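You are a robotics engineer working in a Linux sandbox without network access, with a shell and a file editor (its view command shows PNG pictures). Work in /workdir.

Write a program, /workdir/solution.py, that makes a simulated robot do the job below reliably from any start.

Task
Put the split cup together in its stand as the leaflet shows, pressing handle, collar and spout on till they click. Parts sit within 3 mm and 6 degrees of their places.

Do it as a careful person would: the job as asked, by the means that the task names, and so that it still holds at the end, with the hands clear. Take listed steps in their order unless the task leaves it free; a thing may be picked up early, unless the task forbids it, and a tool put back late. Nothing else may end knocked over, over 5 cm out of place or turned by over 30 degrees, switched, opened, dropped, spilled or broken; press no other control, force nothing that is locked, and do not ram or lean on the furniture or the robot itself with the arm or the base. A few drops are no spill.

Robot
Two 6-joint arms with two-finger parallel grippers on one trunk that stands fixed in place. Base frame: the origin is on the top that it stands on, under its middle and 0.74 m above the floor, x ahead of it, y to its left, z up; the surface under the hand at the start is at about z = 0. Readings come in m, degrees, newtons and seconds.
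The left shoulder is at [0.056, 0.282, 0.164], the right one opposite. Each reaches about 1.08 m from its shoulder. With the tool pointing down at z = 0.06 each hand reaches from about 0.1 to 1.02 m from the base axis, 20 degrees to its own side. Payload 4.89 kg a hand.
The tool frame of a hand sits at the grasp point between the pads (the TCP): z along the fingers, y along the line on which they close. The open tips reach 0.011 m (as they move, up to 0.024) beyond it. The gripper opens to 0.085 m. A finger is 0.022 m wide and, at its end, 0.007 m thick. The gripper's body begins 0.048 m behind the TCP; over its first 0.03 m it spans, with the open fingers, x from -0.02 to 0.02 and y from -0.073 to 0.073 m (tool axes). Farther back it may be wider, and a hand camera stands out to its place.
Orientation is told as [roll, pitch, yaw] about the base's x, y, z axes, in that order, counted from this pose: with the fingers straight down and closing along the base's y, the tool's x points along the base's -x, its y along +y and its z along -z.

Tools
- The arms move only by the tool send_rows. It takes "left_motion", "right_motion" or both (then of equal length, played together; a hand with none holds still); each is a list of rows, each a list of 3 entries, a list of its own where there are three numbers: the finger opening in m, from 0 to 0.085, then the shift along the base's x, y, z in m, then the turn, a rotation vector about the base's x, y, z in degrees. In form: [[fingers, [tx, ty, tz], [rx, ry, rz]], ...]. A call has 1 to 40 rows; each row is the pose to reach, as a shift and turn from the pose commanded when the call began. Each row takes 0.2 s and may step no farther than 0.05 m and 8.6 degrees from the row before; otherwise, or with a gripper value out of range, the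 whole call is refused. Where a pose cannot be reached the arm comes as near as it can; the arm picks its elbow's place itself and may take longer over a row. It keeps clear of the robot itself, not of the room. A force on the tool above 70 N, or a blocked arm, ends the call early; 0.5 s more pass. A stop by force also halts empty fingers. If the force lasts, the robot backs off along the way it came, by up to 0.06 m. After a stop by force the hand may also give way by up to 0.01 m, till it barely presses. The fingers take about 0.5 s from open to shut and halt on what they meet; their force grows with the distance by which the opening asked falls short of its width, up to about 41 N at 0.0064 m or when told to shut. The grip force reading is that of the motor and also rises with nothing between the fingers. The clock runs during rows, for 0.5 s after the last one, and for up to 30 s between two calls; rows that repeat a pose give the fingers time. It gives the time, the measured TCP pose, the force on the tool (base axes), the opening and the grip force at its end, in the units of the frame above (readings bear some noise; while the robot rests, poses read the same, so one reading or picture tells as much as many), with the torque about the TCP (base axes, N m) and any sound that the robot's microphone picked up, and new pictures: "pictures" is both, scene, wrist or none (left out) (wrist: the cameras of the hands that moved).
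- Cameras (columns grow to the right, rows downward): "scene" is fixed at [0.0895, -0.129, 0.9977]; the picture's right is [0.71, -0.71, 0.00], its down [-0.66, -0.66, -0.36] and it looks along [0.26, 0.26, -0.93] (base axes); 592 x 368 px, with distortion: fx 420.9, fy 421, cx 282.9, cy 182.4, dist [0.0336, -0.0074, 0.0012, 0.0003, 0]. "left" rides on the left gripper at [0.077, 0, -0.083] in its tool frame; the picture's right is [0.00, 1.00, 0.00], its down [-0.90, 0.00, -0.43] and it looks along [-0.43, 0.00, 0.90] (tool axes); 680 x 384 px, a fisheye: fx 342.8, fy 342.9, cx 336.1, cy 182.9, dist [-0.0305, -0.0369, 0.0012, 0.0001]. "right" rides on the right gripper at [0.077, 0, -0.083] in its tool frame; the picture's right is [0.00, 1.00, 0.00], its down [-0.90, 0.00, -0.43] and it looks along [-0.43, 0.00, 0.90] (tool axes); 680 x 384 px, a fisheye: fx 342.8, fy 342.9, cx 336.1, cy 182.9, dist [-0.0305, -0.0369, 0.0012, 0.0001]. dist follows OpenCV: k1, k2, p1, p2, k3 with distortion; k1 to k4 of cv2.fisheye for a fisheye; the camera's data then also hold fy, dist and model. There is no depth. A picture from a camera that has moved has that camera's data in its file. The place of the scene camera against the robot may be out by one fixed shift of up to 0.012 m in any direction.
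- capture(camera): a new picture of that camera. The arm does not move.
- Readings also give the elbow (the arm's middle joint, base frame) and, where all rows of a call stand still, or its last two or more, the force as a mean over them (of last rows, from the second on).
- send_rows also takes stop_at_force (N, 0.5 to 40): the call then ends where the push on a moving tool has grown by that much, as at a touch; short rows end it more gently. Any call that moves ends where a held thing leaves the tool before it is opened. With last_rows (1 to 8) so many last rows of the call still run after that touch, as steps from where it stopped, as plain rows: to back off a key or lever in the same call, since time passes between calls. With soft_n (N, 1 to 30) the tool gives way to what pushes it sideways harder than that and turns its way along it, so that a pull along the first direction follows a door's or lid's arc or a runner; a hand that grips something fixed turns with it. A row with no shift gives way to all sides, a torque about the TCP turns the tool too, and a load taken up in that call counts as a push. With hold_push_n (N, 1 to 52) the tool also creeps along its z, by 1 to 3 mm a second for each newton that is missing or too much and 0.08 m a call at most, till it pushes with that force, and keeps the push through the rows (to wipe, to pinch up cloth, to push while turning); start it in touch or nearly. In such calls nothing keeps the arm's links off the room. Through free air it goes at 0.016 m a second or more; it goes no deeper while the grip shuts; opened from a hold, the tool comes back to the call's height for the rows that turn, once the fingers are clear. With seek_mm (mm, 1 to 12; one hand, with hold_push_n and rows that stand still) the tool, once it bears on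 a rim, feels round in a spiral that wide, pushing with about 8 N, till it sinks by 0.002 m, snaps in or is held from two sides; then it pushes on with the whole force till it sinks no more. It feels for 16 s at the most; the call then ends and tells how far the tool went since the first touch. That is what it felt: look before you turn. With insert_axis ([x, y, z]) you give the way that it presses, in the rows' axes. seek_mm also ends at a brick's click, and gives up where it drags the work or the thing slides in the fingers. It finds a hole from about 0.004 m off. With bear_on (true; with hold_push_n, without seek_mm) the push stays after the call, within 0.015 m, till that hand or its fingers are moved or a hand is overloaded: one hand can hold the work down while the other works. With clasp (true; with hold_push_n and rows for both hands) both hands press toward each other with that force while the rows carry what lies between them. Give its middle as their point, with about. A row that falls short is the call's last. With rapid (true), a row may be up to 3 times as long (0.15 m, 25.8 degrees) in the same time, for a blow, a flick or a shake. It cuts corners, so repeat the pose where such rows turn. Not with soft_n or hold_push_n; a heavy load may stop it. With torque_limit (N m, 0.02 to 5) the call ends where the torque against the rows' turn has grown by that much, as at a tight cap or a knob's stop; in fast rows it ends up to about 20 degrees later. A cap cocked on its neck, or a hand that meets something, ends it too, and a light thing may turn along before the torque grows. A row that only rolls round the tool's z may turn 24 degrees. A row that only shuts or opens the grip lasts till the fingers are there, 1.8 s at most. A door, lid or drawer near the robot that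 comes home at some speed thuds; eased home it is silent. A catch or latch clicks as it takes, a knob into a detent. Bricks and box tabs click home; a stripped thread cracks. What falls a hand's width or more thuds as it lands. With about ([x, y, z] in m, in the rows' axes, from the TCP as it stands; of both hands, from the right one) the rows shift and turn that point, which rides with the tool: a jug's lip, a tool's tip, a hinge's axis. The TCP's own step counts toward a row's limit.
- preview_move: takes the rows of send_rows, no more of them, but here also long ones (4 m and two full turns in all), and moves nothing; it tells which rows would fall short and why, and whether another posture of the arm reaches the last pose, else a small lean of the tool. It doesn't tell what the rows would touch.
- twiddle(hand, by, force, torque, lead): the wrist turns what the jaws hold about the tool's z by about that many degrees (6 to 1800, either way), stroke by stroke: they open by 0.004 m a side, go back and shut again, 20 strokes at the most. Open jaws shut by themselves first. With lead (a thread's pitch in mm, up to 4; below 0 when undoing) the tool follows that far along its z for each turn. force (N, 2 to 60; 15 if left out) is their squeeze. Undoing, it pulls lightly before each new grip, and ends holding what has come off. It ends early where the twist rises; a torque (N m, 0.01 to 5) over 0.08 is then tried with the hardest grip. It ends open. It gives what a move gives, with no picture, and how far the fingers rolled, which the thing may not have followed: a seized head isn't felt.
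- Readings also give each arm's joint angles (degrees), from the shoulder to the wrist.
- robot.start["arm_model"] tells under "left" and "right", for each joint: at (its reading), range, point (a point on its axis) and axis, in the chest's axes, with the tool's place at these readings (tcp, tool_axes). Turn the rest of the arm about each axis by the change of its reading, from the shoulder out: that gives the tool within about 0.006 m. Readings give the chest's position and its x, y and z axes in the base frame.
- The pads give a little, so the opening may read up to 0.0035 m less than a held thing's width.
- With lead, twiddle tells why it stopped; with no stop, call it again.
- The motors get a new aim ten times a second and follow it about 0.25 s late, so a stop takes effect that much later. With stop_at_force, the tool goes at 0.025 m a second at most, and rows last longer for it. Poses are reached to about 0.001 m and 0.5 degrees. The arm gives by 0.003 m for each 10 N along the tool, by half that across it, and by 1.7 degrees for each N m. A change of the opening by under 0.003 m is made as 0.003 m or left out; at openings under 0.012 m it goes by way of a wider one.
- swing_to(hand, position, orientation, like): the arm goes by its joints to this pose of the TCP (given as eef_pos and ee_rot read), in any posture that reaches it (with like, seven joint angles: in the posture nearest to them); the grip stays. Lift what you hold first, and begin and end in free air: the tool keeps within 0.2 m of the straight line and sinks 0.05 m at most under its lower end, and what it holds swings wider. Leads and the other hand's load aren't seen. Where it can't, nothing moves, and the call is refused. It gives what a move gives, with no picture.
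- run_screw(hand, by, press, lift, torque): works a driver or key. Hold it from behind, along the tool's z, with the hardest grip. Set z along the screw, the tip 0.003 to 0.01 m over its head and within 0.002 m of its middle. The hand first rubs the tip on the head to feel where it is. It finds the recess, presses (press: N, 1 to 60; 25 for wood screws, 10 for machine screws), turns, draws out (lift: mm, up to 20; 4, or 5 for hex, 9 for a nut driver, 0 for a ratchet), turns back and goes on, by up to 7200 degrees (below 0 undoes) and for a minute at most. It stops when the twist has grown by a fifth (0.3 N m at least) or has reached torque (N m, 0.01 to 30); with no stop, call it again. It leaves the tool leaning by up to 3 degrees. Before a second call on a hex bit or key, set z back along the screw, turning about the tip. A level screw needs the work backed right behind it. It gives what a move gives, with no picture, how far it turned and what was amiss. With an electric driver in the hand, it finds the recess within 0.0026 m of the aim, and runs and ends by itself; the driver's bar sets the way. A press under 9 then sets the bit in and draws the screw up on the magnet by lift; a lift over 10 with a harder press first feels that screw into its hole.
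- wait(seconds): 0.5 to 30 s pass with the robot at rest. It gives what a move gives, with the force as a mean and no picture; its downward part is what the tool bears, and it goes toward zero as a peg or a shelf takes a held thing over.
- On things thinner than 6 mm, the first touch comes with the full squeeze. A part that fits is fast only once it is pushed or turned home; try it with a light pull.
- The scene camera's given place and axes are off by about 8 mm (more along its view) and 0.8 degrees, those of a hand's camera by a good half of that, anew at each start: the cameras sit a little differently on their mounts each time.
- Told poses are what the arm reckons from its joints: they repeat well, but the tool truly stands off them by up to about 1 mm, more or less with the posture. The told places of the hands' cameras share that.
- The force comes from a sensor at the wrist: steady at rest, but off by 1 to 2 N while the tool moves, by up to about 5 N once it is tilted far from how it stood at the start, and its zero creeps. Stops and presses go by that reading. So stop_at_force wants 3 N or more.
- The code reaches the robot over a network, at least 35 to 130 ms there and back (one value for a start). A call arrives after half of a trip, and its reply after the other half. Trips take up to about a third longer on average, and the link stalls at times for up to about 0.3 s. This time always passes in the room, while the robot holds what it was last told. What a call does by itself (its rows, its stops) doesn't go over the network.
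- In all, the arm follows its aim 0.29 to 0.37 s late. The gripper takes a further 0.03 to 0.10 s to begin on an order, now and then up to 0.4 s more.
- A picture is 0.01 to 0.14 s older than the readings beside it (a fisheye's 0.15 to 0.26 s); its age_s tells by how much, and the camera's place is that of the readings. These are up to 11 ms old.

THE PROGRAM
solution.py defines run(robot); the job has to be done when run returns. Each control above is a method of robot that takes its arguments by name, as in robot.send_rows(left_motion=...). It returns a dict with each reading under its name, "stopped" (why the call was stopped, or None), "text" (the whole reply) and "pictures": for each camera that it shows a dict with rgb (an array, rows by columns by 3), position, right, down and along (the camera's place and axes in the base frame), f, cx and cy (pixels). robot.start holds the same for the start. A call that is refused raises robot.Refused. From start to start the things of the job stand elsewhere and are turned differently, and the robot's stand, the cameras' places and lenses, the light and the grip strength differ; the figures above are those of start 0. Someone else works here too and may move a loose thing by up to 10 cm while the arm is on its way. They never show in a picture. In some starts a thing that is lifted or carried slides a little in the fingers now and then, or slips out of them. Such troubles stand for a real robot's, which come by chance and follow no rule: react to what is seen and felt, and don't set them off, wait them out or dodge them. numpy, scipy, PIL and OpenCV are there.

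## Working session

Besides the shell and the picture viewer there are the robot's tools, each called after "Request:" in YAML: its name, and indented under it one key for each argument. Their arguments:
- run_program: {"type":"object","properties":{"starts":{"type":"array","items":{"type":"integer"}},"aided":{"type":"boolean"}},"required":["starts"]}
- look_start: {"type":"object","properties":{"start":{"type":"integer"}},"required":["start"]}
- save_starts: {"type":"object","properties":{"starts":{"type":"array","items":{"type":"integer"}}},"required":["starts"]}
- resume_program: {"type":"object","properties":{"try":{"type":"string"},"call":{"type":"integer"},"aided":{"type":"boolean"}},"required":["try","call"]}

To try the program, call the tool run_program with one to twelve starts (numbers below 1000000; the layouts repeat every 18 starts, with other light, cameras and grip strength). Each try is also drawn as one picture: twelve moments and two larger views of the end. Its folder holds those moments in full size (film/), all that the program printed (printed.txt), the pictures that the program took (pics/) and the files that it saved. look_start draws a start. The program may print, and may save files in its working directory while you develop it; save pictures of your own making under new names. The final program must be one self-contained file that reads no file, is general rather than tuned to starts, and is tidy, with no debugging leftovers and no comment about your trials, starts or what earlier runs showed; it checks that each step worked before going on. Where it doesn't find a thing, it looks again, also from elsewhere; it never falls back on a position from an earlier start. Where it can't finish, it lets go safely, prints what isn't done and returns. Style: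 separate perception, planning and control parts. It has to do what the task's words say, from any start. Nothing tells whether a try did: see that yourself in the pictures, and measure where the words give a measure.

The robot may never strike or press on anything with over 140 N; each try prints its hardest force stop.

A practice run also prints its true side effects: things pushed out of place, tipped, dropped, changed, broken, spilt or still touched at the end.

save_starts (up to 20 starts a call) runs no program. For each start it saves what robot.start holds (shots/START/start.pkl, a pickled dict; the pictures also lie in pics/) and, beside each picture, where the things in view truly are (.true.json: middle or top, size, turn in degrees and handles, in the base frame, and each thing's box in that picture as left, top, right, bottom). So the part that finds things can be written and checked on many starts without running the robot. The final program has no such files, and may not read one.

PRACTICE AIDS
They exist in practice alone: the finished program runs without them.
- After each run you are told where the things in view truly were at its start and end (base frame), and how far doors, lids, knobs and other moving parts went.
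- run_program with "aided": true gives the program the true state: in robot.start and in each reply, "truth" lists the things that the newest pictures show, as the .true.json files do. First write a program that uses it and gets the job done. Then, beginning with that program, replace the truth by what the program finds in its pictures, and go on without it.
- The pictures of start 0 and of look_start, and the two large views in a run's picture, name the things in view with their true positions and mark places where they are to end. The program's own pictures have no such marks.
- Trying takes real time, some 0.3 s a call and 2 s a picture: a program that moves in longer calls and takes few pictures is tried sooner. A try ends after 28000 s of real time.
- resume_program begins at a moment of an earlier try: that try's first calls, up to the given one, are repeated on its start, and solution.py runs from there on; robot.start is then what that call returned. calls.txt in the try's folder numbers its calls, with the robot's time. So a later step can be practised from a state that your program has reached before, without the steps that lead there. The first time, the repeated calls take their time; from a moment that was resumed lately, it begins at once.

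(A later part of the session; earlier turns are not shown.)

View /workdir/dev/s0.png

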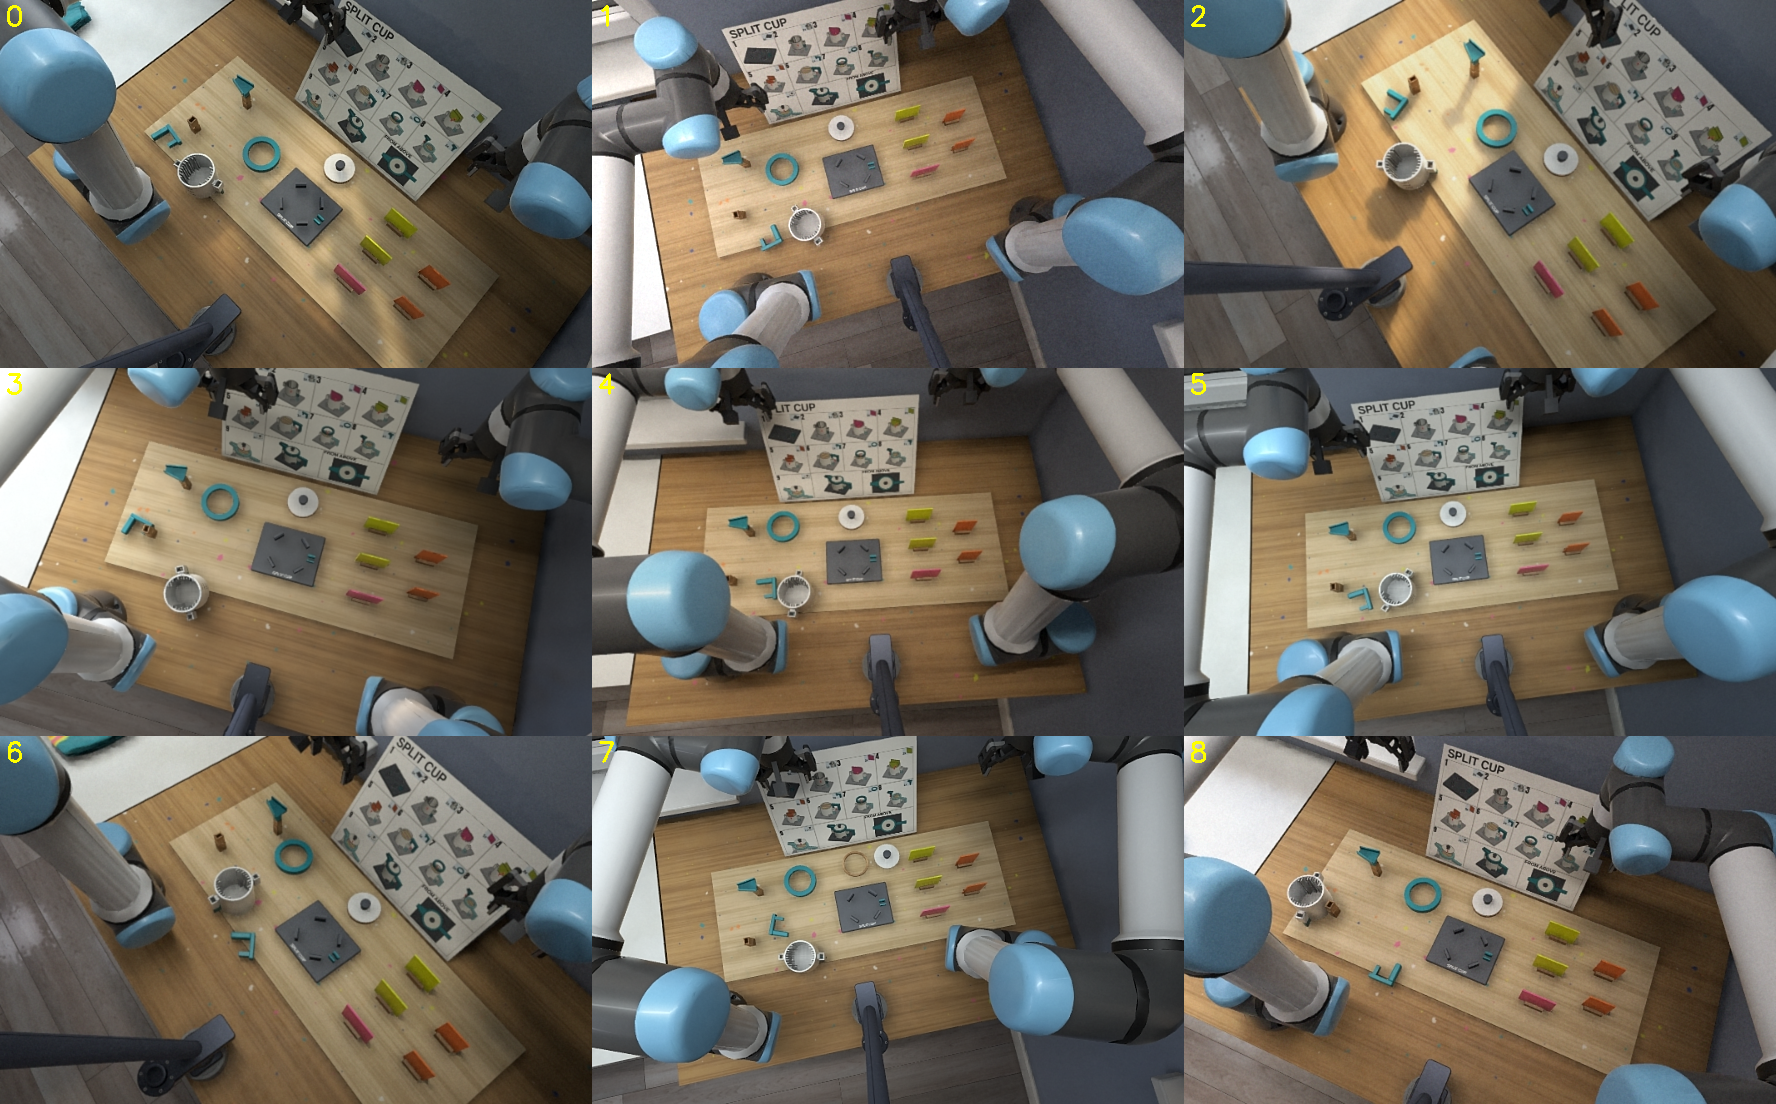

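View /workdir/dev/s1.png

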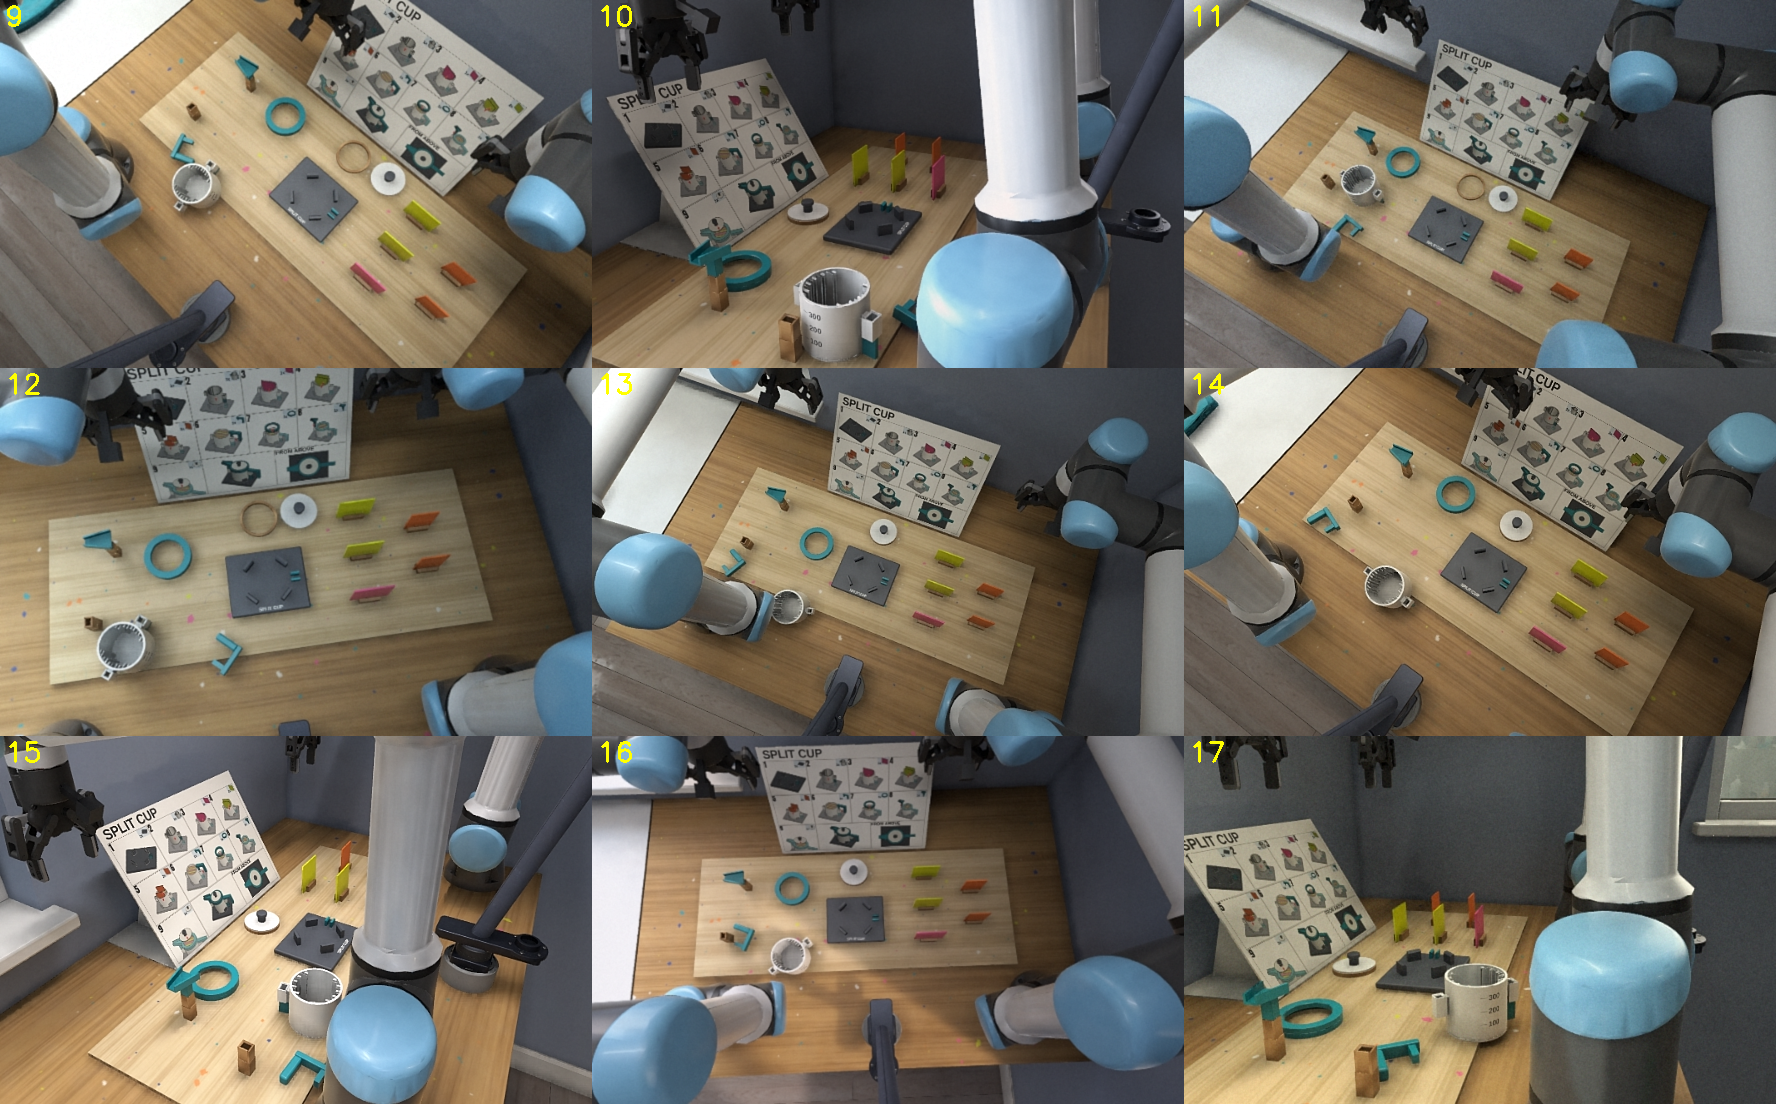

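```bash
cd /workdir; cat > dev/base.py <<'E'
import numpy as np, pickle, cv2, json
from scipy.spatial.transform import Rotation as Rot
R0=np.diag([-1.,1.,-1.])
def rpy(r,p,y): return Rot.from_euler('xyz',[r,p,y],degrees=True).as_matrix()@R0
class Arm:
    def __init__(s,robot,side):
        s.r=robot; s.side=side; s.last=robot.start
        s.p=np.array(robot.start[side+'_eef_pos'],float); s.R=rpy(*robot.start[side+'_ee_rot']); s.g=robot.start[side+'_finger_gap']
        s.g=min(s.g,0.085)
    def meas(s):
        return np.array(s.last[s.side+'_eef_pos']), rpy(*s.last[s.side+'_ee_rot'])
    def go(s,p=None,R=None,g=None,step=0.04,astep=8,hold=0,**kw):
        p=s.p if p is None else np.array(p,float); R=s.R if R is None else R; g=s.g if g is None else g
        rv=Rot.from_matrix(R@s.R.T).as_rotvec(degrees=True); d=p-s.p
        n=int(max(1,np.ceil(np.linalg.norm(d)/step),np.ceil(np.linalg.norm(rv)/astep)))
        rows=[[float(g),list(map(float,d*k/n)),list(map(float,rv*k/n))] for k in range(1,n+1)]
        rows+= [rows[-1]]*hold
        s.last=s.r.send_rows(**{s.side+'_motion':rows},**kw)
        s.p,s.R,s.g=p,R,g
        if s.last['stopped']:
            print('STOP',s.last['stopped']); s.p,s.R=s.meas()
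        return s.last
    def look(s,cam_pos,R,**kw):
        return s.go(np.array(cam_pos)-R@np.array([0.077,0,-0.083]),R,hold=2,pictures='wrist',**kw)
E
cat dev/base.py > solution.py; cat >> solution.py <<'E'
def run(robot):
    L=Arm(robot,'left'); Rr=Arm(robot,'right')
    print([ (t['name'],t['centre']) for t in robot.start['truth']] if isinstance(robot.start['truth'],list) else robot.start['truth'])
    Rr.go([0.40,-0.42,0.33],pictures='none')
    n=np.array([-0.81,0,0.59]); up=np.array([0.59,0,0.81]); c=np.array([0.65,0.077,0.133])
    R=rpy(0,-28.5,0)
    L.go([0.45,0.2,0.33],pictures='none')
    r=L.look(c+n*0.30+up*0.02,R); print(r['text'])
    for v in (0.09,0.0,-0.075):
        for y in (0.14,0.05,-0.05,-0.14):
            r=L.look(c+n*0.165+up*(v+0.03)+[0,y,0],R)
    print(r['text'])
E
```

```text
(no output)
```

Request:
run_program:
  starts: [0]
  aided: true

```text
start 0: the program ran to its end; ended at 30 s after 15 calls; force stops 0; side effects: none; picture: runs/002_start0/film.png
truly, at the start (base frame, m): split cup middle [0.215, 0.282, 0.049], turned -74.0 degrees; long divider middle [0.284, -0.14, 0.047], turned -90.0 degrees; medium divider middle [0.374, -0.14, 0.047], turned -90.0 degrees; medium divider middle [0.464, -0.14, 0.047], turned -90.0 degrees; short divider middle [0.329, -0.27, 0.047], turned -90.0 degrees; short divider middle [0.419, -0.27, 0.047], turned -90.0 degrees; dust lid middle [0.483, 0.06, 0.026], turned -90.0 degrees; cup handle middle [0.229, 0.434, 0.018], turned 81.0 degrees; cup collar middle [0.372, 0.228, 0.017], turned 16.0 degrees; cup spout middle [0.448, 0.37, 0.076], turned -90.0 degrees; split cup leaflet middle [0.65, 0.077, 0.133], turned -90.0 degrees; split cup board middle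 [0.373, 0.06, 0.033], turned -90.0 degrees; cup stand middle [0.343, 0.06, 0.026], turned -90.0 degrees
truly, at the end (base frame, m): split cup middle [0.215, 0.282, 0.049], turned -74.0 degrees; long divider middle [0.284, -0.14, 0.047], turned -90.0 degrees; medium divider middle [0.374, -0.14, 0.047], turned -90.0 degrees; medium divider middle [0.464, -0.14, 0.047], turned -90.0 degrees; short divider middle [0.329, -0.27, 0.047], turned -90.0 degrees; short divider middle [0.419, -0.27, 0.047], turned -90.0 degrees; dust lid middle [0.483, 0.06, 0.026], turned -90.0 degrees; cup collar middle [0.372, 0.228, 0.017], turned 16.0 degrees; cup spout middle [0.448, 0.37, 0.076], turned -90.0 degrees; split cup leaflet middle [0.65, 0.077, 0.133], turned -90.0 degrees; split cup board middle [0.373, 0.06, 0.033], turned -90.0 degrees; cup stand middle [0.343, 0.06, 0.026], turned -90.0 degrees
[('split cup', [0.215, 0.282, 0.049]), ('long divider', [0.284, -0.14, 0.047]), ('medium divider', [0.374, -0.14, 0.047]), ('medium divider', [0.464, -0.14, 0.047]), ('short divider', [0.329, -0.27, 0.047]), ('short divider', [0.419, -0.27, 0.047]), ('dust lid', [0.483, 0.06, 0.026]), ('cup handle', [0.229, 0.434, 0.018]), ('cup collar', [0.372, 0.228, 0.017]), ('cup spout', [0.448, 0.37, 0.076]), ('split cup leaflet', [0.65, 0.077, 0.133]), ('split cup board', [0.373, 0.06, 0.033]), ('cup stand', [0.343, 0.06, 0.026])]
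STOP stopped in row 6 (right hand): the arm was blocked; the commanded pose is now the measured one
time_s: 6.5
left_eef_pos: [0.5257, 0.0767, 0.2905]
left_ee_rot: [-0.1, -28.2, 0.2]
left_ft_force: [0.3, 2.2, 0.2]
left_mean force: [0.88, 1.34, 0.6]
left_ft_torque: [-0.3, 0.05, -0.16]
left_finger_gap: 0.0852
left_grasp_force: 0.0
left_joint angles: [28.5, 1.5, 0.0, 107.5, 134.3, 103.0, 25.7]
left_elbow: [0.0671, 0.4081, 0.5892]
right_eef_pos: [0.4083, -0.3896, 0.3287]
right_ee_rot: [0.6, -0.4, 0.3]
right_ft_force: [-0.3, -0.5, -0.5]
right_mean force: [-0.36, -0.3, -0.39]
right_ft_torque: [0.07, -0.05, -0.01]
right_finger_gap: 0.0852
right_grasp_force: 0.0
right_joint angles: [-18.1, -23.6, 0.0, 111.1, 87.6, 89.3, -18.4]
right_elbow: [-0.0999, -0.3609, 0.5531]
left joints allow a turn about the tool's z of: [200.0, -150.0]
chest position: [-0.0001, -0.0, 0.164]
chest axes: [[1.0, 0.0, 0.0], [0.0, 1.0, 0.0], [0.0, 0.0, 1.0]]
hardest press of base, trunk or arm so far: 50 N
stops so far: 1
time_s: 29.7
left_eef_pos: [0.5969, -0.063, 0.1583]
left_ee_rot: [0.0, -28.6, -0.1]
left_ft_force: [-0.1, 1.4, 0.1]
left_mean force: [0.26, 1.22, 0.13]
left_ft_torque: [-0.19, -0.02, -0.09]
left_finger_gap: 0.0852
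left_grasp_force: 0.0
left_joint angles: [36.9, 28.4, 0.0, 93.5, 145.4, 106.7, 33.3]
left_elbow: [0.218, 0.2931, 0.5381]
right_eef_pos: [0.4083, -0.3895, 0.3287]
right_ee_rot: [0.6, -0.4, 0.3]
right_ft_force: [-0.3, -0.4, -0.4]
right_mean force: [-0.34, -0.34, -0.38]
right_ft_torque: [0.05, -0.04, -0.02]
right_finger_gap: 0.0852
right_grasp_force: 0.1
right_joint angles: [-18.0, -23.6, 0.0, 111.1, 87.6, 89.3, -18.4]
right_elbow: [-0.0999, -0.3611, 0.5531]
left joints allow a turn about the tool's z of: [200.0, -140.0]
chest position: [-0.0001, -0.0, 0.164]
chest axes: [[1.0, 0.0, 0.0], [0.0, 1.0, 0.0], [0.0, 0.0, 1.0]]
hardest press of base, trunk or arm so far: 50 N
stops so far: 1
```

```bash
cd /workdir; ls -R runs/002_start0; cat runs/002_start0/calls.txt | cut -c1-200
```

```text
runs/002_start0:
calls.txt
film
film.png
pics
printed.txt
solution.py

runs/002_start0/film:
00_0s.png
01_6s.png
02_6s.png
03_12s.png
04_12s.png
05_18s.png
06_18s.png
07_25s.png
08_25s.png
09_30s.png
10_30s.png
11_30s.png

runs/002_start0/pics:
000_left.json
000_left.png
000_right.json
000_right.png
000_scene.json
000_scene.png
003_left.json
003_left.png
005_left.json
005_left.png
006_left.json
006_left.png
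007_left.json
007_left.png
009_left.json
009_left.png
010_left.json
010_left.png
011_left.json
011_left.png
013_left.json
013_left.png
014_left.json
014_left.png
015_left.json
015_left.png
017_left.json
017_left.png
018_left.json
018_left.png
019_left.json
019_left.png
1 2.9 s send_rows
2 4.6 s send_rows
3 6.5 s send_rows
4 8.8 s send_rows
5 10.5 s send_rows
6 12.2 s send_rows
7 14.0 s send_rows
8 16.7 s send_rows
9 18.4 s send_rows
10 20.1 s send_rows
11 21.8 s send_rows
12 24.6 s send_rows
13 26.3 s send_rows
14 28.0 s send_rows
15 29.7 s send_rows
```

View /workdir/runs/002_start0/film.png

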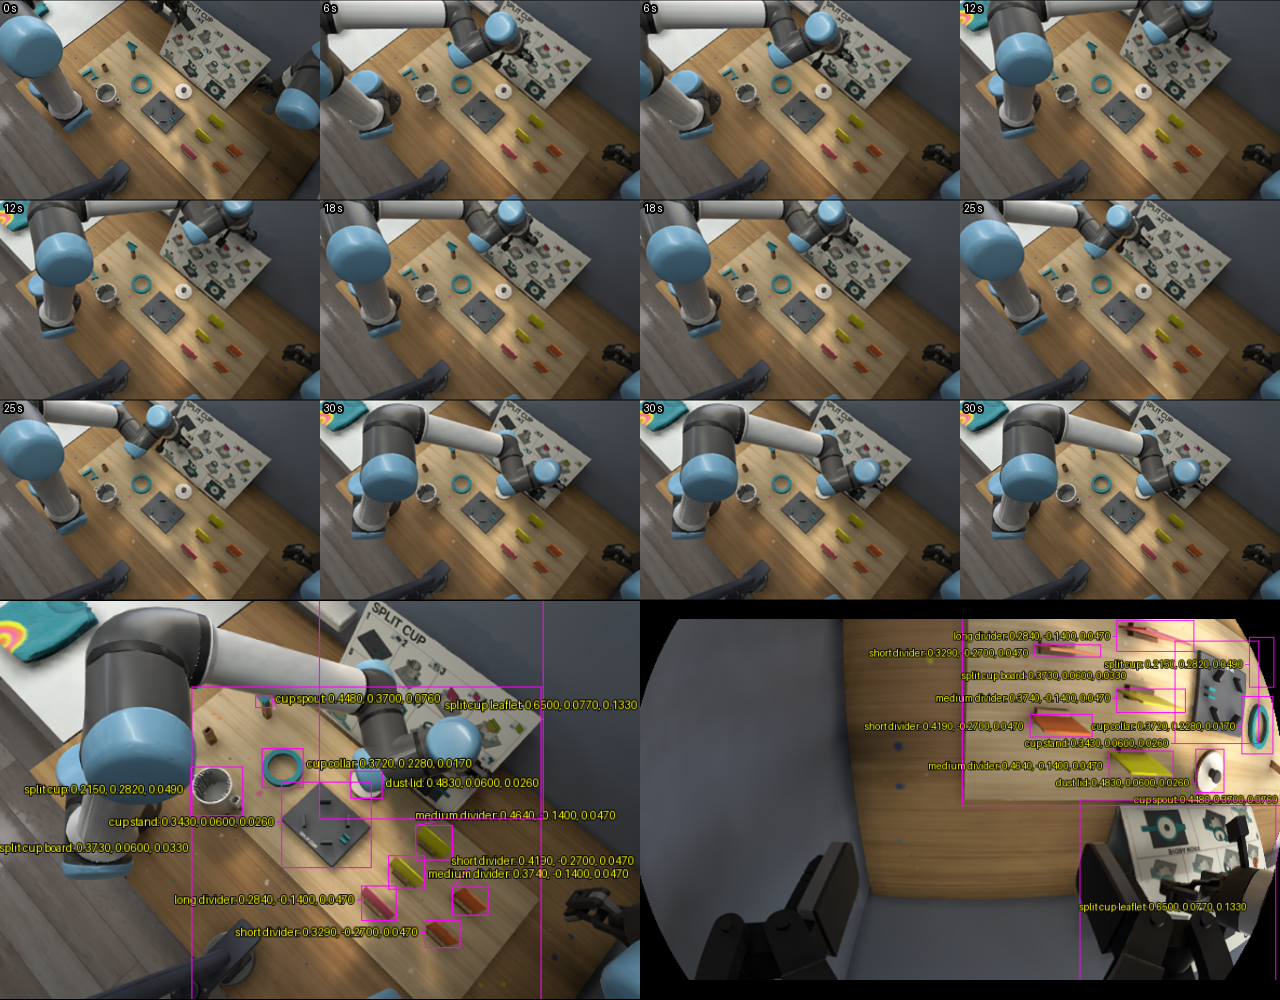

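```bash
cd /workdir; cat > dev/cam.py <<'E'
import numpy as np, cv2, json, glob
def load(path):
    c=json.load(open(path.replace('.png','.json')))
    for k in ('position','right','down','along','dist'): c[k]=np.array(c[k],float)
    c['rgb']=cv2.imread(path)[:,:,::-1].copy()
    return c
def project(c,P):
    P=np.asarray(P,float); d=P-c['position']
    x=d@c['right']; y=d@c['down']; z=d@c['along']; k=c['dist']
    if c['model']=='fisheye':
        r=np.hypot(x,y); th=np.arctan2(r,z); t2=th*th
        s=th*(1+t2*(k[0]+t2*(k[1]+t2*(k[2]+t2*k[3]))))/np.maximum(r,1e-12)
        u,v=x*s,y*s
    else:
        x=x/z;y=y/z;r2=x*x+y*y;s=1+r2*(k[0]+r2*(k[1]+r2*k[4]))
        u=x*s+2*k[2]*x*y+k[3]*(r2+2*x*x); v=y*s+k[2]*(r2+2*y*y)+2*k[3]*x*y
    return np.stack([c['cx']+c['f']*u,c['cy']+c['fy']*v],-1)
def ray(c,uv):
    uv=np.asarray(uv,float).reshape(-1,1,2)
    K=np.array([[c['f'],0,c['cx']],[0,c['fy'],c['cy']],[0,0,1]])
    n=(cv2.fisheye.undistortPoints(uv,K,c['dist']) if c['model']=='fisheye' else cv2.undistortPoints(uv,K,c['dist']))[:,0]
    d=n[:,:1]*c['right']+n[:,1:]*c['down']+c['along']
    return d/np.linalg.norm(d,axis=1,keepdims=True)
def plane(c,o,eu,ev,w,h,res):
    u=(np.arange(int(w/res))-w/res/2)*res; v=(np.arange(int(h/res))-h/res/2)*res
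    P=np.array(o)+u[None,:,None]*np.array(eu)+v[:,None,None]*np.array(ev)
    m=project(c,P).astype(np.float32)
    return cv2.remap(c['rgb'],m[...,0],m[...,1],cv2.INTER_CUBIC)
E
python3 - <<'E'
import sys; sys.path.insert(0,'dev')
from cam import *
n=np.array([-0.81,0,0.59]); up=np.array([0.59,0,0.81]); c=np.array([0.65,0.077,0.133])
fs=sorted(glob.glob('runs/002_start0/pics/*_left.png'))[1:]
im=plane(load(fs[0]),c,[0,-1,0],-up,0.46,0.36,0.0004); cv2.imwrite('dev/leaf0.png',im[:,:,::-1])
ims=[]
k=1
for v in (0.09,0.0,-0.075):
    for y in (0.14,0.05,-0.05,-0.14):
        im=plane(load(fs[k]),c+up*(v-0.01)+[0,y*1.08,0],[0,-1,0],-up,0.125,0.125,0.00025); k+=1
        ims.append(im)
for j in range(3):
    cv2.imwrite(f'dev/leaf{j+1}.png',np.hstack(ims[4*j:4*j+4])[:,:,::-1])
E
```

```text
(no output)
```

View /workdir/dev/leaf0.png

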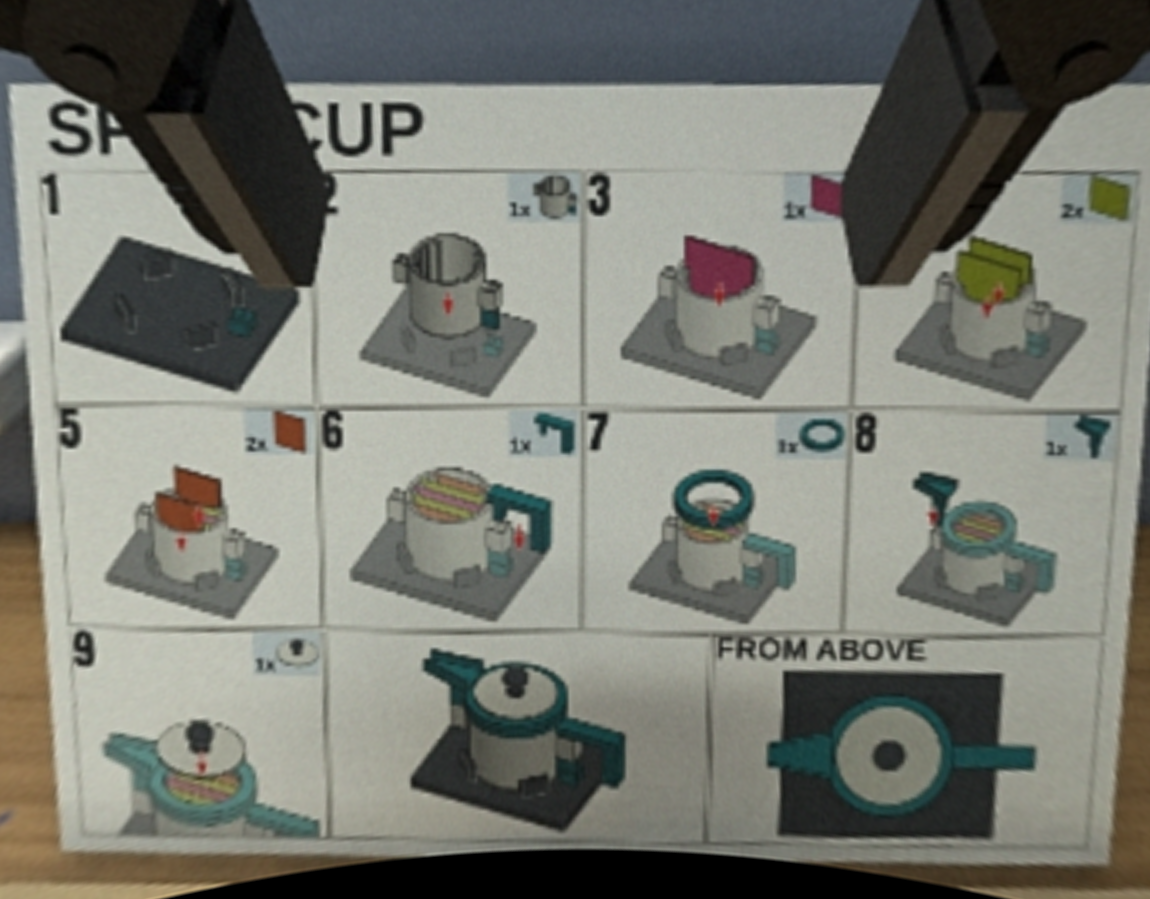

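View /workdir/dev/leaf1.png

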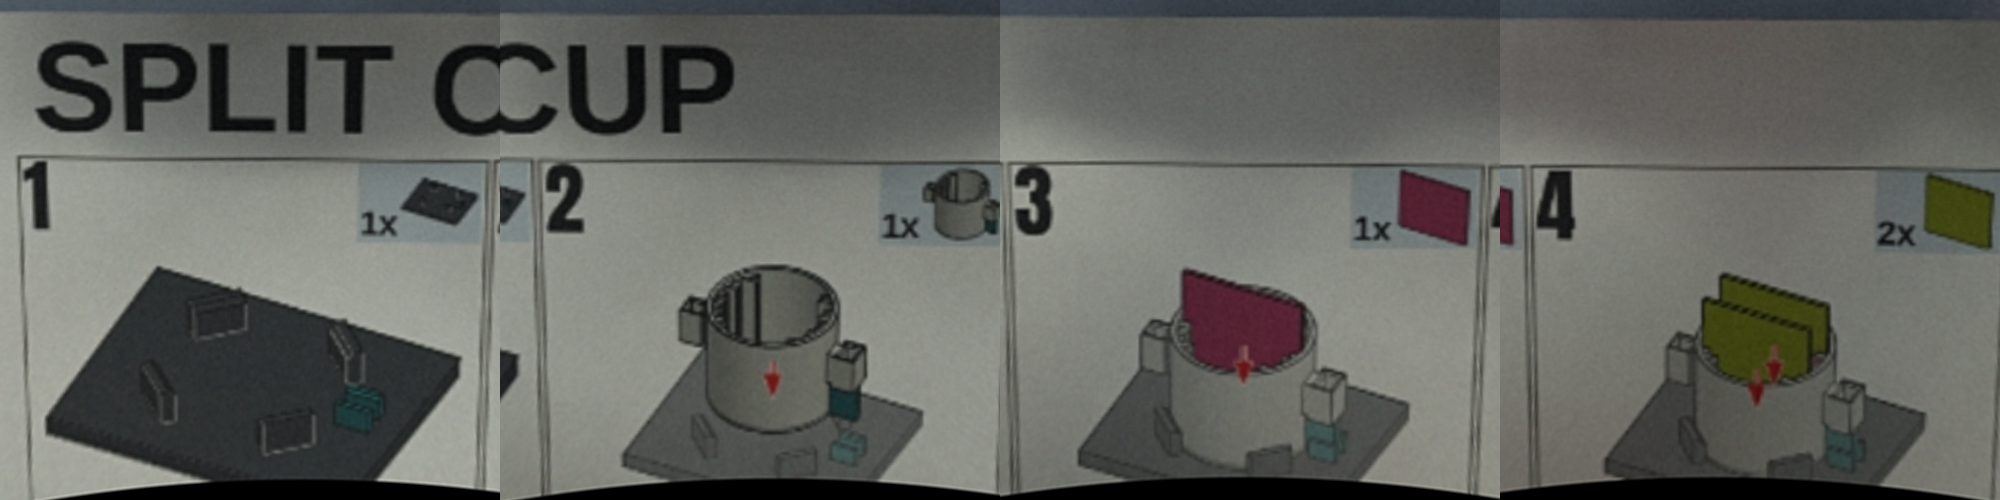

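View /workdir/dev/leaf2.png

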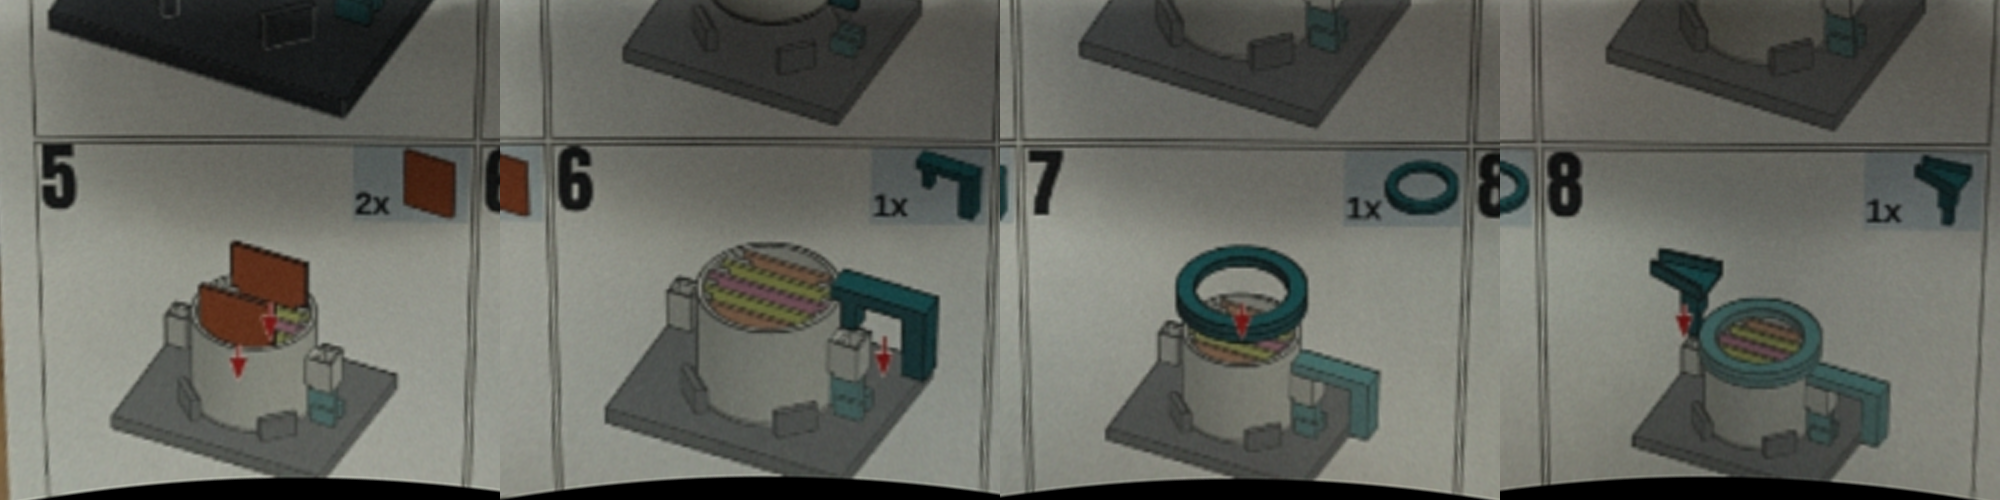

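View /workdir/dev/leaf3.png

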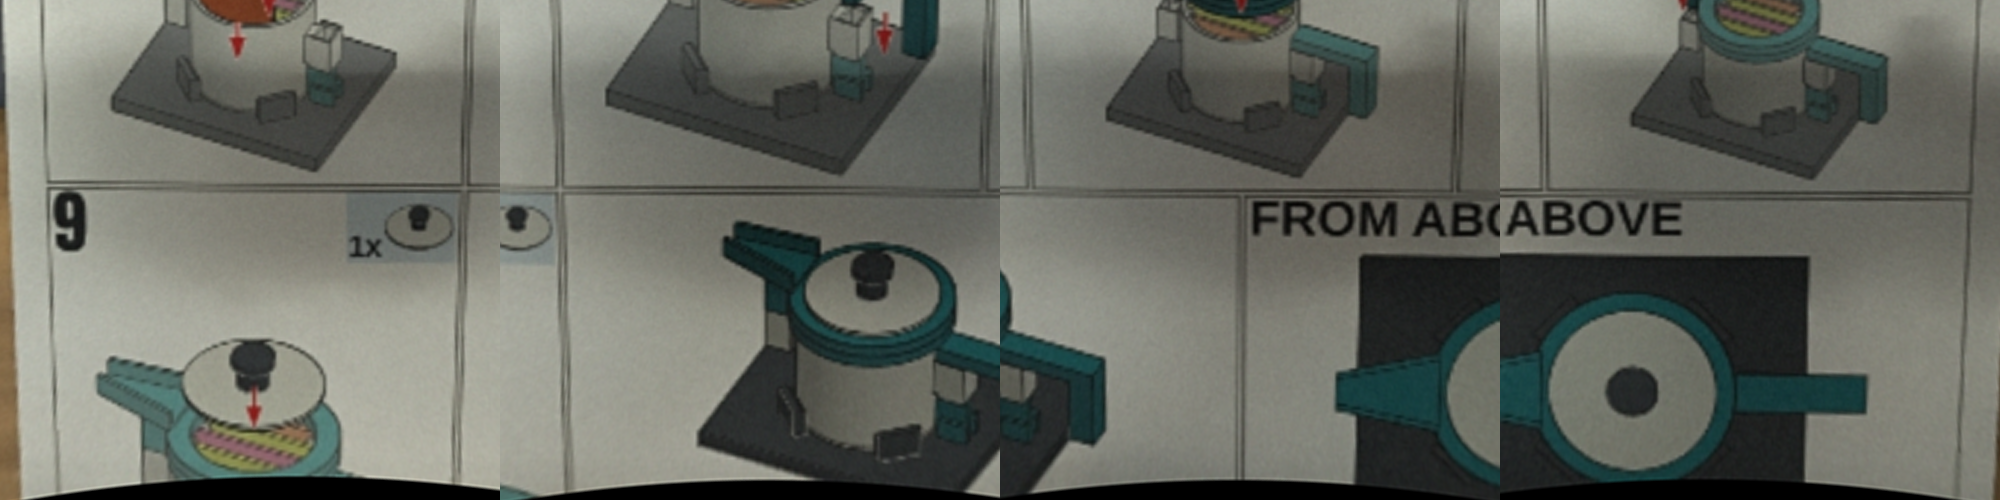

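```bash
cd /workdir; cat >> dev/base.py <<'E'
    def view(s,target,dist,yaw,tilt,off=0.0):
        """camera axis tilted by tilt from the vertical, towards heading yaw"""
        R=rpy(0,-(tilt-25.5),yaw)
        a=R@np.array([-0.43,0,0.903]); d=R@np.array([-0.903,0,-0.43])
        return s.look(np.array(target)-a*dist+d*off,R)
E
cat dev/base.py > solution.py; cat >> solution.py <<'E'
def run(robot):
    L=Arm(robot,'left')
    def v(name,*a,**k):
        r=L.view(*a,**k); print(name,a,r['left_eef_pos'],r['left_ee_rot'],r['left_joint angles'])
    L.go([0.45,0.25,0.30],pictures='none')
    v('over',[0.30,0.28,0.0],0.42,0,0)
    cup=[0.215,0.282,0.089]
    v('cup',cup,0.17,0,0); v('cup',cup,0.14,16,0); v('cup',[0.215,0.282,0.06],0.20,16,25)
    v('cup',[0.215,0.282,0.06],0.20,-74,25);v('cup',[0.215,0.282,0.05],0.20,-74,50)
    L.go([0.25,0.3,0.25],pictures='none')
    v('cup',[0.215,0.282,0.05],0.20,-130,45)
    v('cup',[0.215,0.282,0.05],0.20,-164,50)
    L.go([0.3,0.3,0.25],rpy(0,0,-90),pictures='none')
    L.go([0.3,0.3,0.25],rpy(0,0,0),pictures='none')
    h=[0.229,0.434,0.027]
    v('handle',h,0.2,0,0); v('handle',h,0.17,-9,0,); v('handle',h,0.19,-60,30)
    L.go([0.3,0.35,0.25],rpy(0,0,0),pictures='none')
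    s=[0.448,0.37,0.09]
    v('spout',s,0.16,0,0); v('spout',[0.448,0.37,0.08],0.19,0,30); v('spout',[0.448,0.37,0.075],0.19,0,55); 
    L.go([0.45,0.37,0.25],rpy(0,0,0),pictures='none')
    v('spout',[0.448,0.37,0.08],0.19,-90,50)
    L.go([0.40,0.3,0.25],rpy(0,0,0),pictures='none')
    c=[0.372,0.228,0.02]
    v('collar',c,0.15,0,0); v('collar',c,0.17,0,30);
    L.go([0.40,0.15,0.2],rpy(0,0,0),pictures='none')
    st=[0.343,0.06,0.02]
    v('stand',st,0.2,0,0); v('stand',st,0.15,0,0); v('stand',st,0.18,0,35);  v('stand',st,0.18,-90,35)
    L.go([0.40,0.06,0.2],rpy(0,0,0),pictures='none')
    v('lid',[0.483,0.06,0.02],0.18,0,25); v('lid',[0.483,0.06,0.02],0.2,0,45)
    L.go([0.35,-0.05,0.25],rpy(0,0,0),pictures='none')
    v('div',[0.284,-0.14,0.05],0.22,0,30);v('div',[0.284,-0.14,0.084],0.17,0,0); v('div',[0.284,-0.14,0.05],0.22,-90,40)
E
```

```text
(no output)
```

Request:
run_program:
  starts: [0]

```text
start 0: the program ran to its end; ended at 78 s after 36 calls; force stops 0; side effects: none; picture: runs/003_start0/film.png
truly, at the start (base frame, m): split cup middle [0.215, 0.282, 0.049], turned -74.0 degrees; long divider middle [0.284, -0.14, 0.047], turned -90.0 degrees; medium divider middle [0.374, -0.14, 0.047], turned -90.0 degrees; medium divider middle [0.464, -0.14, 0.047], turned -90.0 degrees; short divider middle [0.329, -0.27, 0.047], turned -90.0 degrees; short divider middle [0.419, -0.27, 0.047], turned -90.0 degrees; dust lid middle [0.483, 0.06, 0.026], turned -90.0 degrees; cup handle middle [0.229, 0.434, 0.018], turned 81.0 degrees; cup collar middle [0.372, 0.228, 0.017], turned 16.0 degrees; cup spout middle [0.448, 0.37, 0.076], turned -90.0 degrees; split cup leaflet middle [0.65, 0.077, 0.133], turned -90.0 degrees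; split cup board middle [0.373, 0.06, 0.033], turned -90.0 degrees; cup stand middle [0.343, 0.06, 0.026], turned -90.0 degrees
truly, at the end (base frame, m): split cup middle [0.215, 0.282, 0.049], turned -74.0 degrees; long divider middle [0.284, -0.14, 0.047], turned -90.0 degrees; medium divider middle [0.374, -0.14, 0.047], turned -90.0 degrees; medium divider middle [0.464, -0.14, 0.047], turned -90.0 degrees; short divider middle [0.329, -0.27, 0.047], turned -90.0 degrees; short divider middle [0.419, -0.27, 0.047], turned -90.0 degrees; dust lid middle [0.483, 0.06, 0.026], turned -90.0 degrees; cup handle middle [0.229, 0.434, 0.018], turned 81.0 degrees; cup collar middle [0.372, 0.228, 0.017], turned 16.0 degrees; cup spout middle [0.448, 0.37, 0.076], turned -90.0 degrees; cup stand middle [0.343, 0.06, 0.026], turned -90.0 degrees; split cup board middle [0.373, 0.06, 0.033], turned -90.0 degrees; split cup leaflet middle [0.65, 0.077, 0.133], turned -90.0 degrees
5.4, -119.3] [9.3, -41.4, 0.0, 144.0, 105.3, 94.8, -110.1]
cup ([0.215, 0.282, 0.05], 0.2, -164, 50) [0.2725, 0.2552, 0.1575] [-0.1, 0.7, -153.3] [8.4, -34.9, 0.0, 141.8, 107.4, 90.5, -144.8]
handle ([0.229, 0.434, 0.027], 0.2, 0, 0) [0.273, 0.3939, 0.1417] [12.6, 49.2, 16.4] [-15.8, -1.9, 0.0, 125.5, 74.3, 102.1, 0.4]
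handle ([0.229, 0.434, 0.027], 0.17, -9, 0) [0.2729, 0.3888, 0.1115] [12.6, 49.3, 7.8] [-11.0, 1.3, 0.0, 128.0, 80.5, 105.0, -2.2]
handle ([0.229, 0.434, 0.027], 0.19, -60, 30) [0.2335, 0.404, 0.1374] [4.1, 20.3, -48.5] [-12.2, -42.2, 0.0, 147.5, 98.9, 109.7, -60.4]
spout ([0.448, 0.37, 0.09], 0.16, 0, 0) [0.4922, 0.3297, 0.1645] [12.8, 49.2, 16.8] [-4.1, 25.8, 0.0, 86.8, 62.3, 93.1, 8.3]
spout ([0.448, 0.37, 0.08], 0.19, 0, 30) [0.4469, 0.33, 0.1906] [3.8, 20.0, 11.5] [-5.5, -0.1, 0.0, 110.6, 90.2, 91.7, 5.7]
spout ([0.448, 0.37, 0.075], 0.19, 0, 55) [0.411, 0.3301, 0.1728] [-0.9, -4.4, 10.9] [-7.8, -19.4, 0.0, 133.2, 118.3, 89.3, 3.0]
spout ([0.448, 0.37, 0.08], 0.19, -90, 50) [0.4587, 0.3711, 0.1817] [-0.2, 0.5, -79.1] [-12.2, -10.7, 0.0, 124.4, 113.5, 90.5, -91.3]
collar ([0.372, 0.228, 0.02], 0.15, 0, 0) [0.4159, 0.1885, 0.0846] [12.9, 49.4, 16.8] [10.0, 26.9, 0.0, 98.7, 75.4, 82.3, 17.2]
collar ([0.372, 0.228, 0.02], 0.17, 0, 30) [0.3809, 0.1882, 0.1131] [3.8, 20.0, 11.4] [13.1, 3.3, 0.0, 119.8, 103.3, 85.4, 22.9]
stand ([0.343, 0.06, 0.02], 0.2, 0, 0) [0.3874, 0.0197, 0.1345] [12.8, 49.2, 16.7] [26.1, 30.5, 0.0, 84.9, 68.0, 70.3, 28.1]
stand ([0.343, 0.06, 0.02], 0.15, 0, 0) [0.3872, 0.0199, 0.0848] [12.8, 49.2, 16.7] [26.1, 33.7, 0.0, 87.9, 74.2, 70.3, 28.1]
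stand ([0.343, 0.06, 0.02], 0.18, 0, 35) [0.3397, 0.0198, 0.1213] [2.6, 15.4, 11.0] [34.4, 10.6, 0.0, 110.9, 108.8, 81.0, 44.0]
stand ([0.343, 0.06, 0.02], 0.18, -90, 35) [0.3537, 0.0339, 0.121] [2.7, 15.0, -78.7] [42.3, 12.1, 0.0, 109.7, 111.2, 101.0, -35.7]
lid ([0.483, 0.06, 0.02], 0.18, 0, 25) [0.494, 0.0204, 0.1224] [4.9, 25.1, 11.9] [25.0, 28.8, 0.0, 84.6, 90.1, 79.3, 33.6]
lid ([0.483, 0.06, 0.02], 0.2, 0, 45) [0.4523, 0.0201, 0.1316] [0.9, 5.5, 10.8] [30.4, 16.2, 0.0, 103.0, 114.6, 87.1, 41.0]
div ([0.284, -0.14, 0.05], 0.22, 0, 30) [0.2679, -0.1804, 0.1869] [3.7, 20.4, 11.3] [52.3, 25.2, 0.0, 81.6, 94.0, 73.6, 61.1]
div ([0.284, -0.14, 0.084], 0.17, 0, 0) [0.2754, -0.1795, 0.1845] [4.4, 23.8, 11.6] [50.8, 26.6, 0.0, 79.9, 91.0, 71.3, 58.9]
div ([0.284, -0.14, 0.05], 0.22, -90, 40) [0.2412, -0.1337, 0.1965] [-3.4, -15.5, -78.9] [54.6, 7.6, 0.0, 109.4, 129.9, 80.6, -23.8]
```

```bash
cd /workdir; head -9 runs/003_start0/printed.txt; cat runs/003_start0/calls.txt | head -14; ls runs/003_start0/pics/*left.png | tr '\n' ' '
```

```text
over ([0.3, 0.28, 0.0], 0.42, 0, 0) [0.3339, 0.2798, 0.3124] [-0.1, 25.5, -0.1] [0.9, -13.9, 0.0, 104.3, 64.9, 89.5, 0.7]
cup ([0.215, 0.282, 0.089], 0.17, 0, 0) [0.2489, 0.2824, 0.1514] [-0.1, 25.5, -0.1] [0.6, -22.1, 0.0, 133.8, 86.2, 89.6, 0.5]
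cup ([0.215, 0.282, 0.089], 0.14, 16, 0) [0.2475, 0.2913, 0.1216] [-0.1, 25.7, 16.1] [-7.1, -23.5, 0.0, 139.4, 90.6, 86.0, 8.2]
cup ([0.215, 0.282, 0.06], 0.2, 16, 25) [0.2074, 0.2803, 0.1577] [-0.2, 0.7, 16.1] [1.6, -52.6, 0.0, 145.7, 92.5, 89.6, 17.7]
cup ([0.215, 0.282, 0.06], 0.2, -74, 25) [0.2123, 0.2889, 0.1575] [-0.2, 0.5, -63.2] [-0.4, -52.8, 0.0, 145.8, 92.6, 90.4, -63.7]
cup ([0.215, 0.282, 0.05], 0.2, -74, 50) [0.2123, 0.2888, 0.1575] [-0.2, 0.5, -63.2] [-0.4, -52.8, 0.0, 145.8, 92.6, 90.4, -63.6]
cup ([0.215, 0.282, 0.05], 0.2, -130, 45) [0.2519, 0.2731, 0.1612] [0.9, 5.4, -119.3] [9.3, -41.4, 0.0, 144.0, 105.3, 94.8, -110.1]
cup ([0.215, 0.282, 0.05], 0.2, -164, 50) [0.2725, 0.2552, 0.1575] [-0.1, 0.7, -153.3] [8.4, -34.9, 0.0, 141.8, 107.4, 90.5, -144.8]
handle ([0.229, 0.434, 0.027], 0.2, 0, 0) [0.273, 0.3939, 0.1417] [12.6, 49.2, 16.4] [-15.8, -1.9, 0.0, 125.5, 74.3, 102.1, 0.4]
1 1.6 s send_rows
2 3.5 s send_rows
3 5.6 s send_rows
4 7.1 s send_rows
5 9.0 s send_rows
6 11.9 s send_rows
7 12.9 s send_rows
8 14.4 s send_rows
9 17.1 s send_rows
10 19.2 s send_rows
11 22.0 s send_rows
12 25.1 s send_rows
13 27.2 s send_rows
14 28.8 s send_rows
runs/003_start0/pics/000_left.png runs/003_start0/pics/002_left.png runs/003_start0/pics/003_left.png runs/003_start0/pics/005_left.png runs/003_start0/pics/006_left.png runs/003_start0/pics/007_left.png runs/003_start0/pics/009_left.png runs/003_start0/pics/011_left.png runs/003_start0/pics/013_left.png runs/003_start0/pics/017_left.png runs/003_start0/pics/018_left.png runs/003_start0/pics/019_left.png runs/003_start0/pics/022_left.png runs/003_start0/pics/023_left.png runs/003_start0/pics/025_left.png runs/003_start0/pics/027_left.png runs/003_start0/pics/030_left.png runs/003_start0/pics/032_left.png runs/003_start0/pics/034_left.png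 runs/003_start0/pics/036_left.png runs/003_start0/pics/037_left.png runs/003_start0/pics/038_left.png runs/003_start0/pics/041_left.png runs/003_start0/pics/043_left.png runs/003_start0/pics/045_left.png runs/003_start0/pics/047_left.png runs/003_start0/pics/048_left.png 
```

```bash
cd /workdir; cat > dev/sheet.py <<'E'
import sys,cv2,numpy as np,glob,os
def sheet(files,out,cols=2,scale=1.0,crop=None):
    ims=[]
    for f in files:
        im=cv2.imread(f)
        if crop: im=im[crop[1]:crop[3],crop[0]:crop[2]]
        im=cv2.resize(im,None,fx=scale,fy=scale,interpolation=cv2.INTER_CUBIC if scale>=1 else cv2.INTER_AREA)
        cv2.putText(im,os.path.basename(f)[:-4],(5,18),0,0.55,(0,255,255),1)
        ims.append(im)
    H=max(i.shape[0] for i in ims);W=max(i.shape[1] for i in ims)
    ims=[cv2.copyMakeBorder(i,0,H-i.shape[0],0,W-i.shape[1],cv2.BORDER_CONSTANT) for i in ims]
    while len(ims)%cols: ims.append(ims[0]*0)
    cv2.imwrite(out,np.vstack([np.hstack(ims[k:k+cols]) for k in range(0,len(ims),cols)]))
if __name__=='__main__':
    d=sys.argv[1]; cols=int(sys.argv[2]); scale=float(sys.argv[3]); crop=None if sys.argv[4]=='-' else list(map(int,sys.argv[4].split(',')))
    fs=[]
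    for n in sys.argv[5:]:
        fs+=sorted(glob.glob(f'{d}/pics/{n}*.png'))
    sheet(fs,'dev/sheet.png',cols,scale,crop)
E
python3 dev/sheet.py runs/003_start0 2 1.3 - 002 003 005 006 011 013
```

```text
(no output)
```

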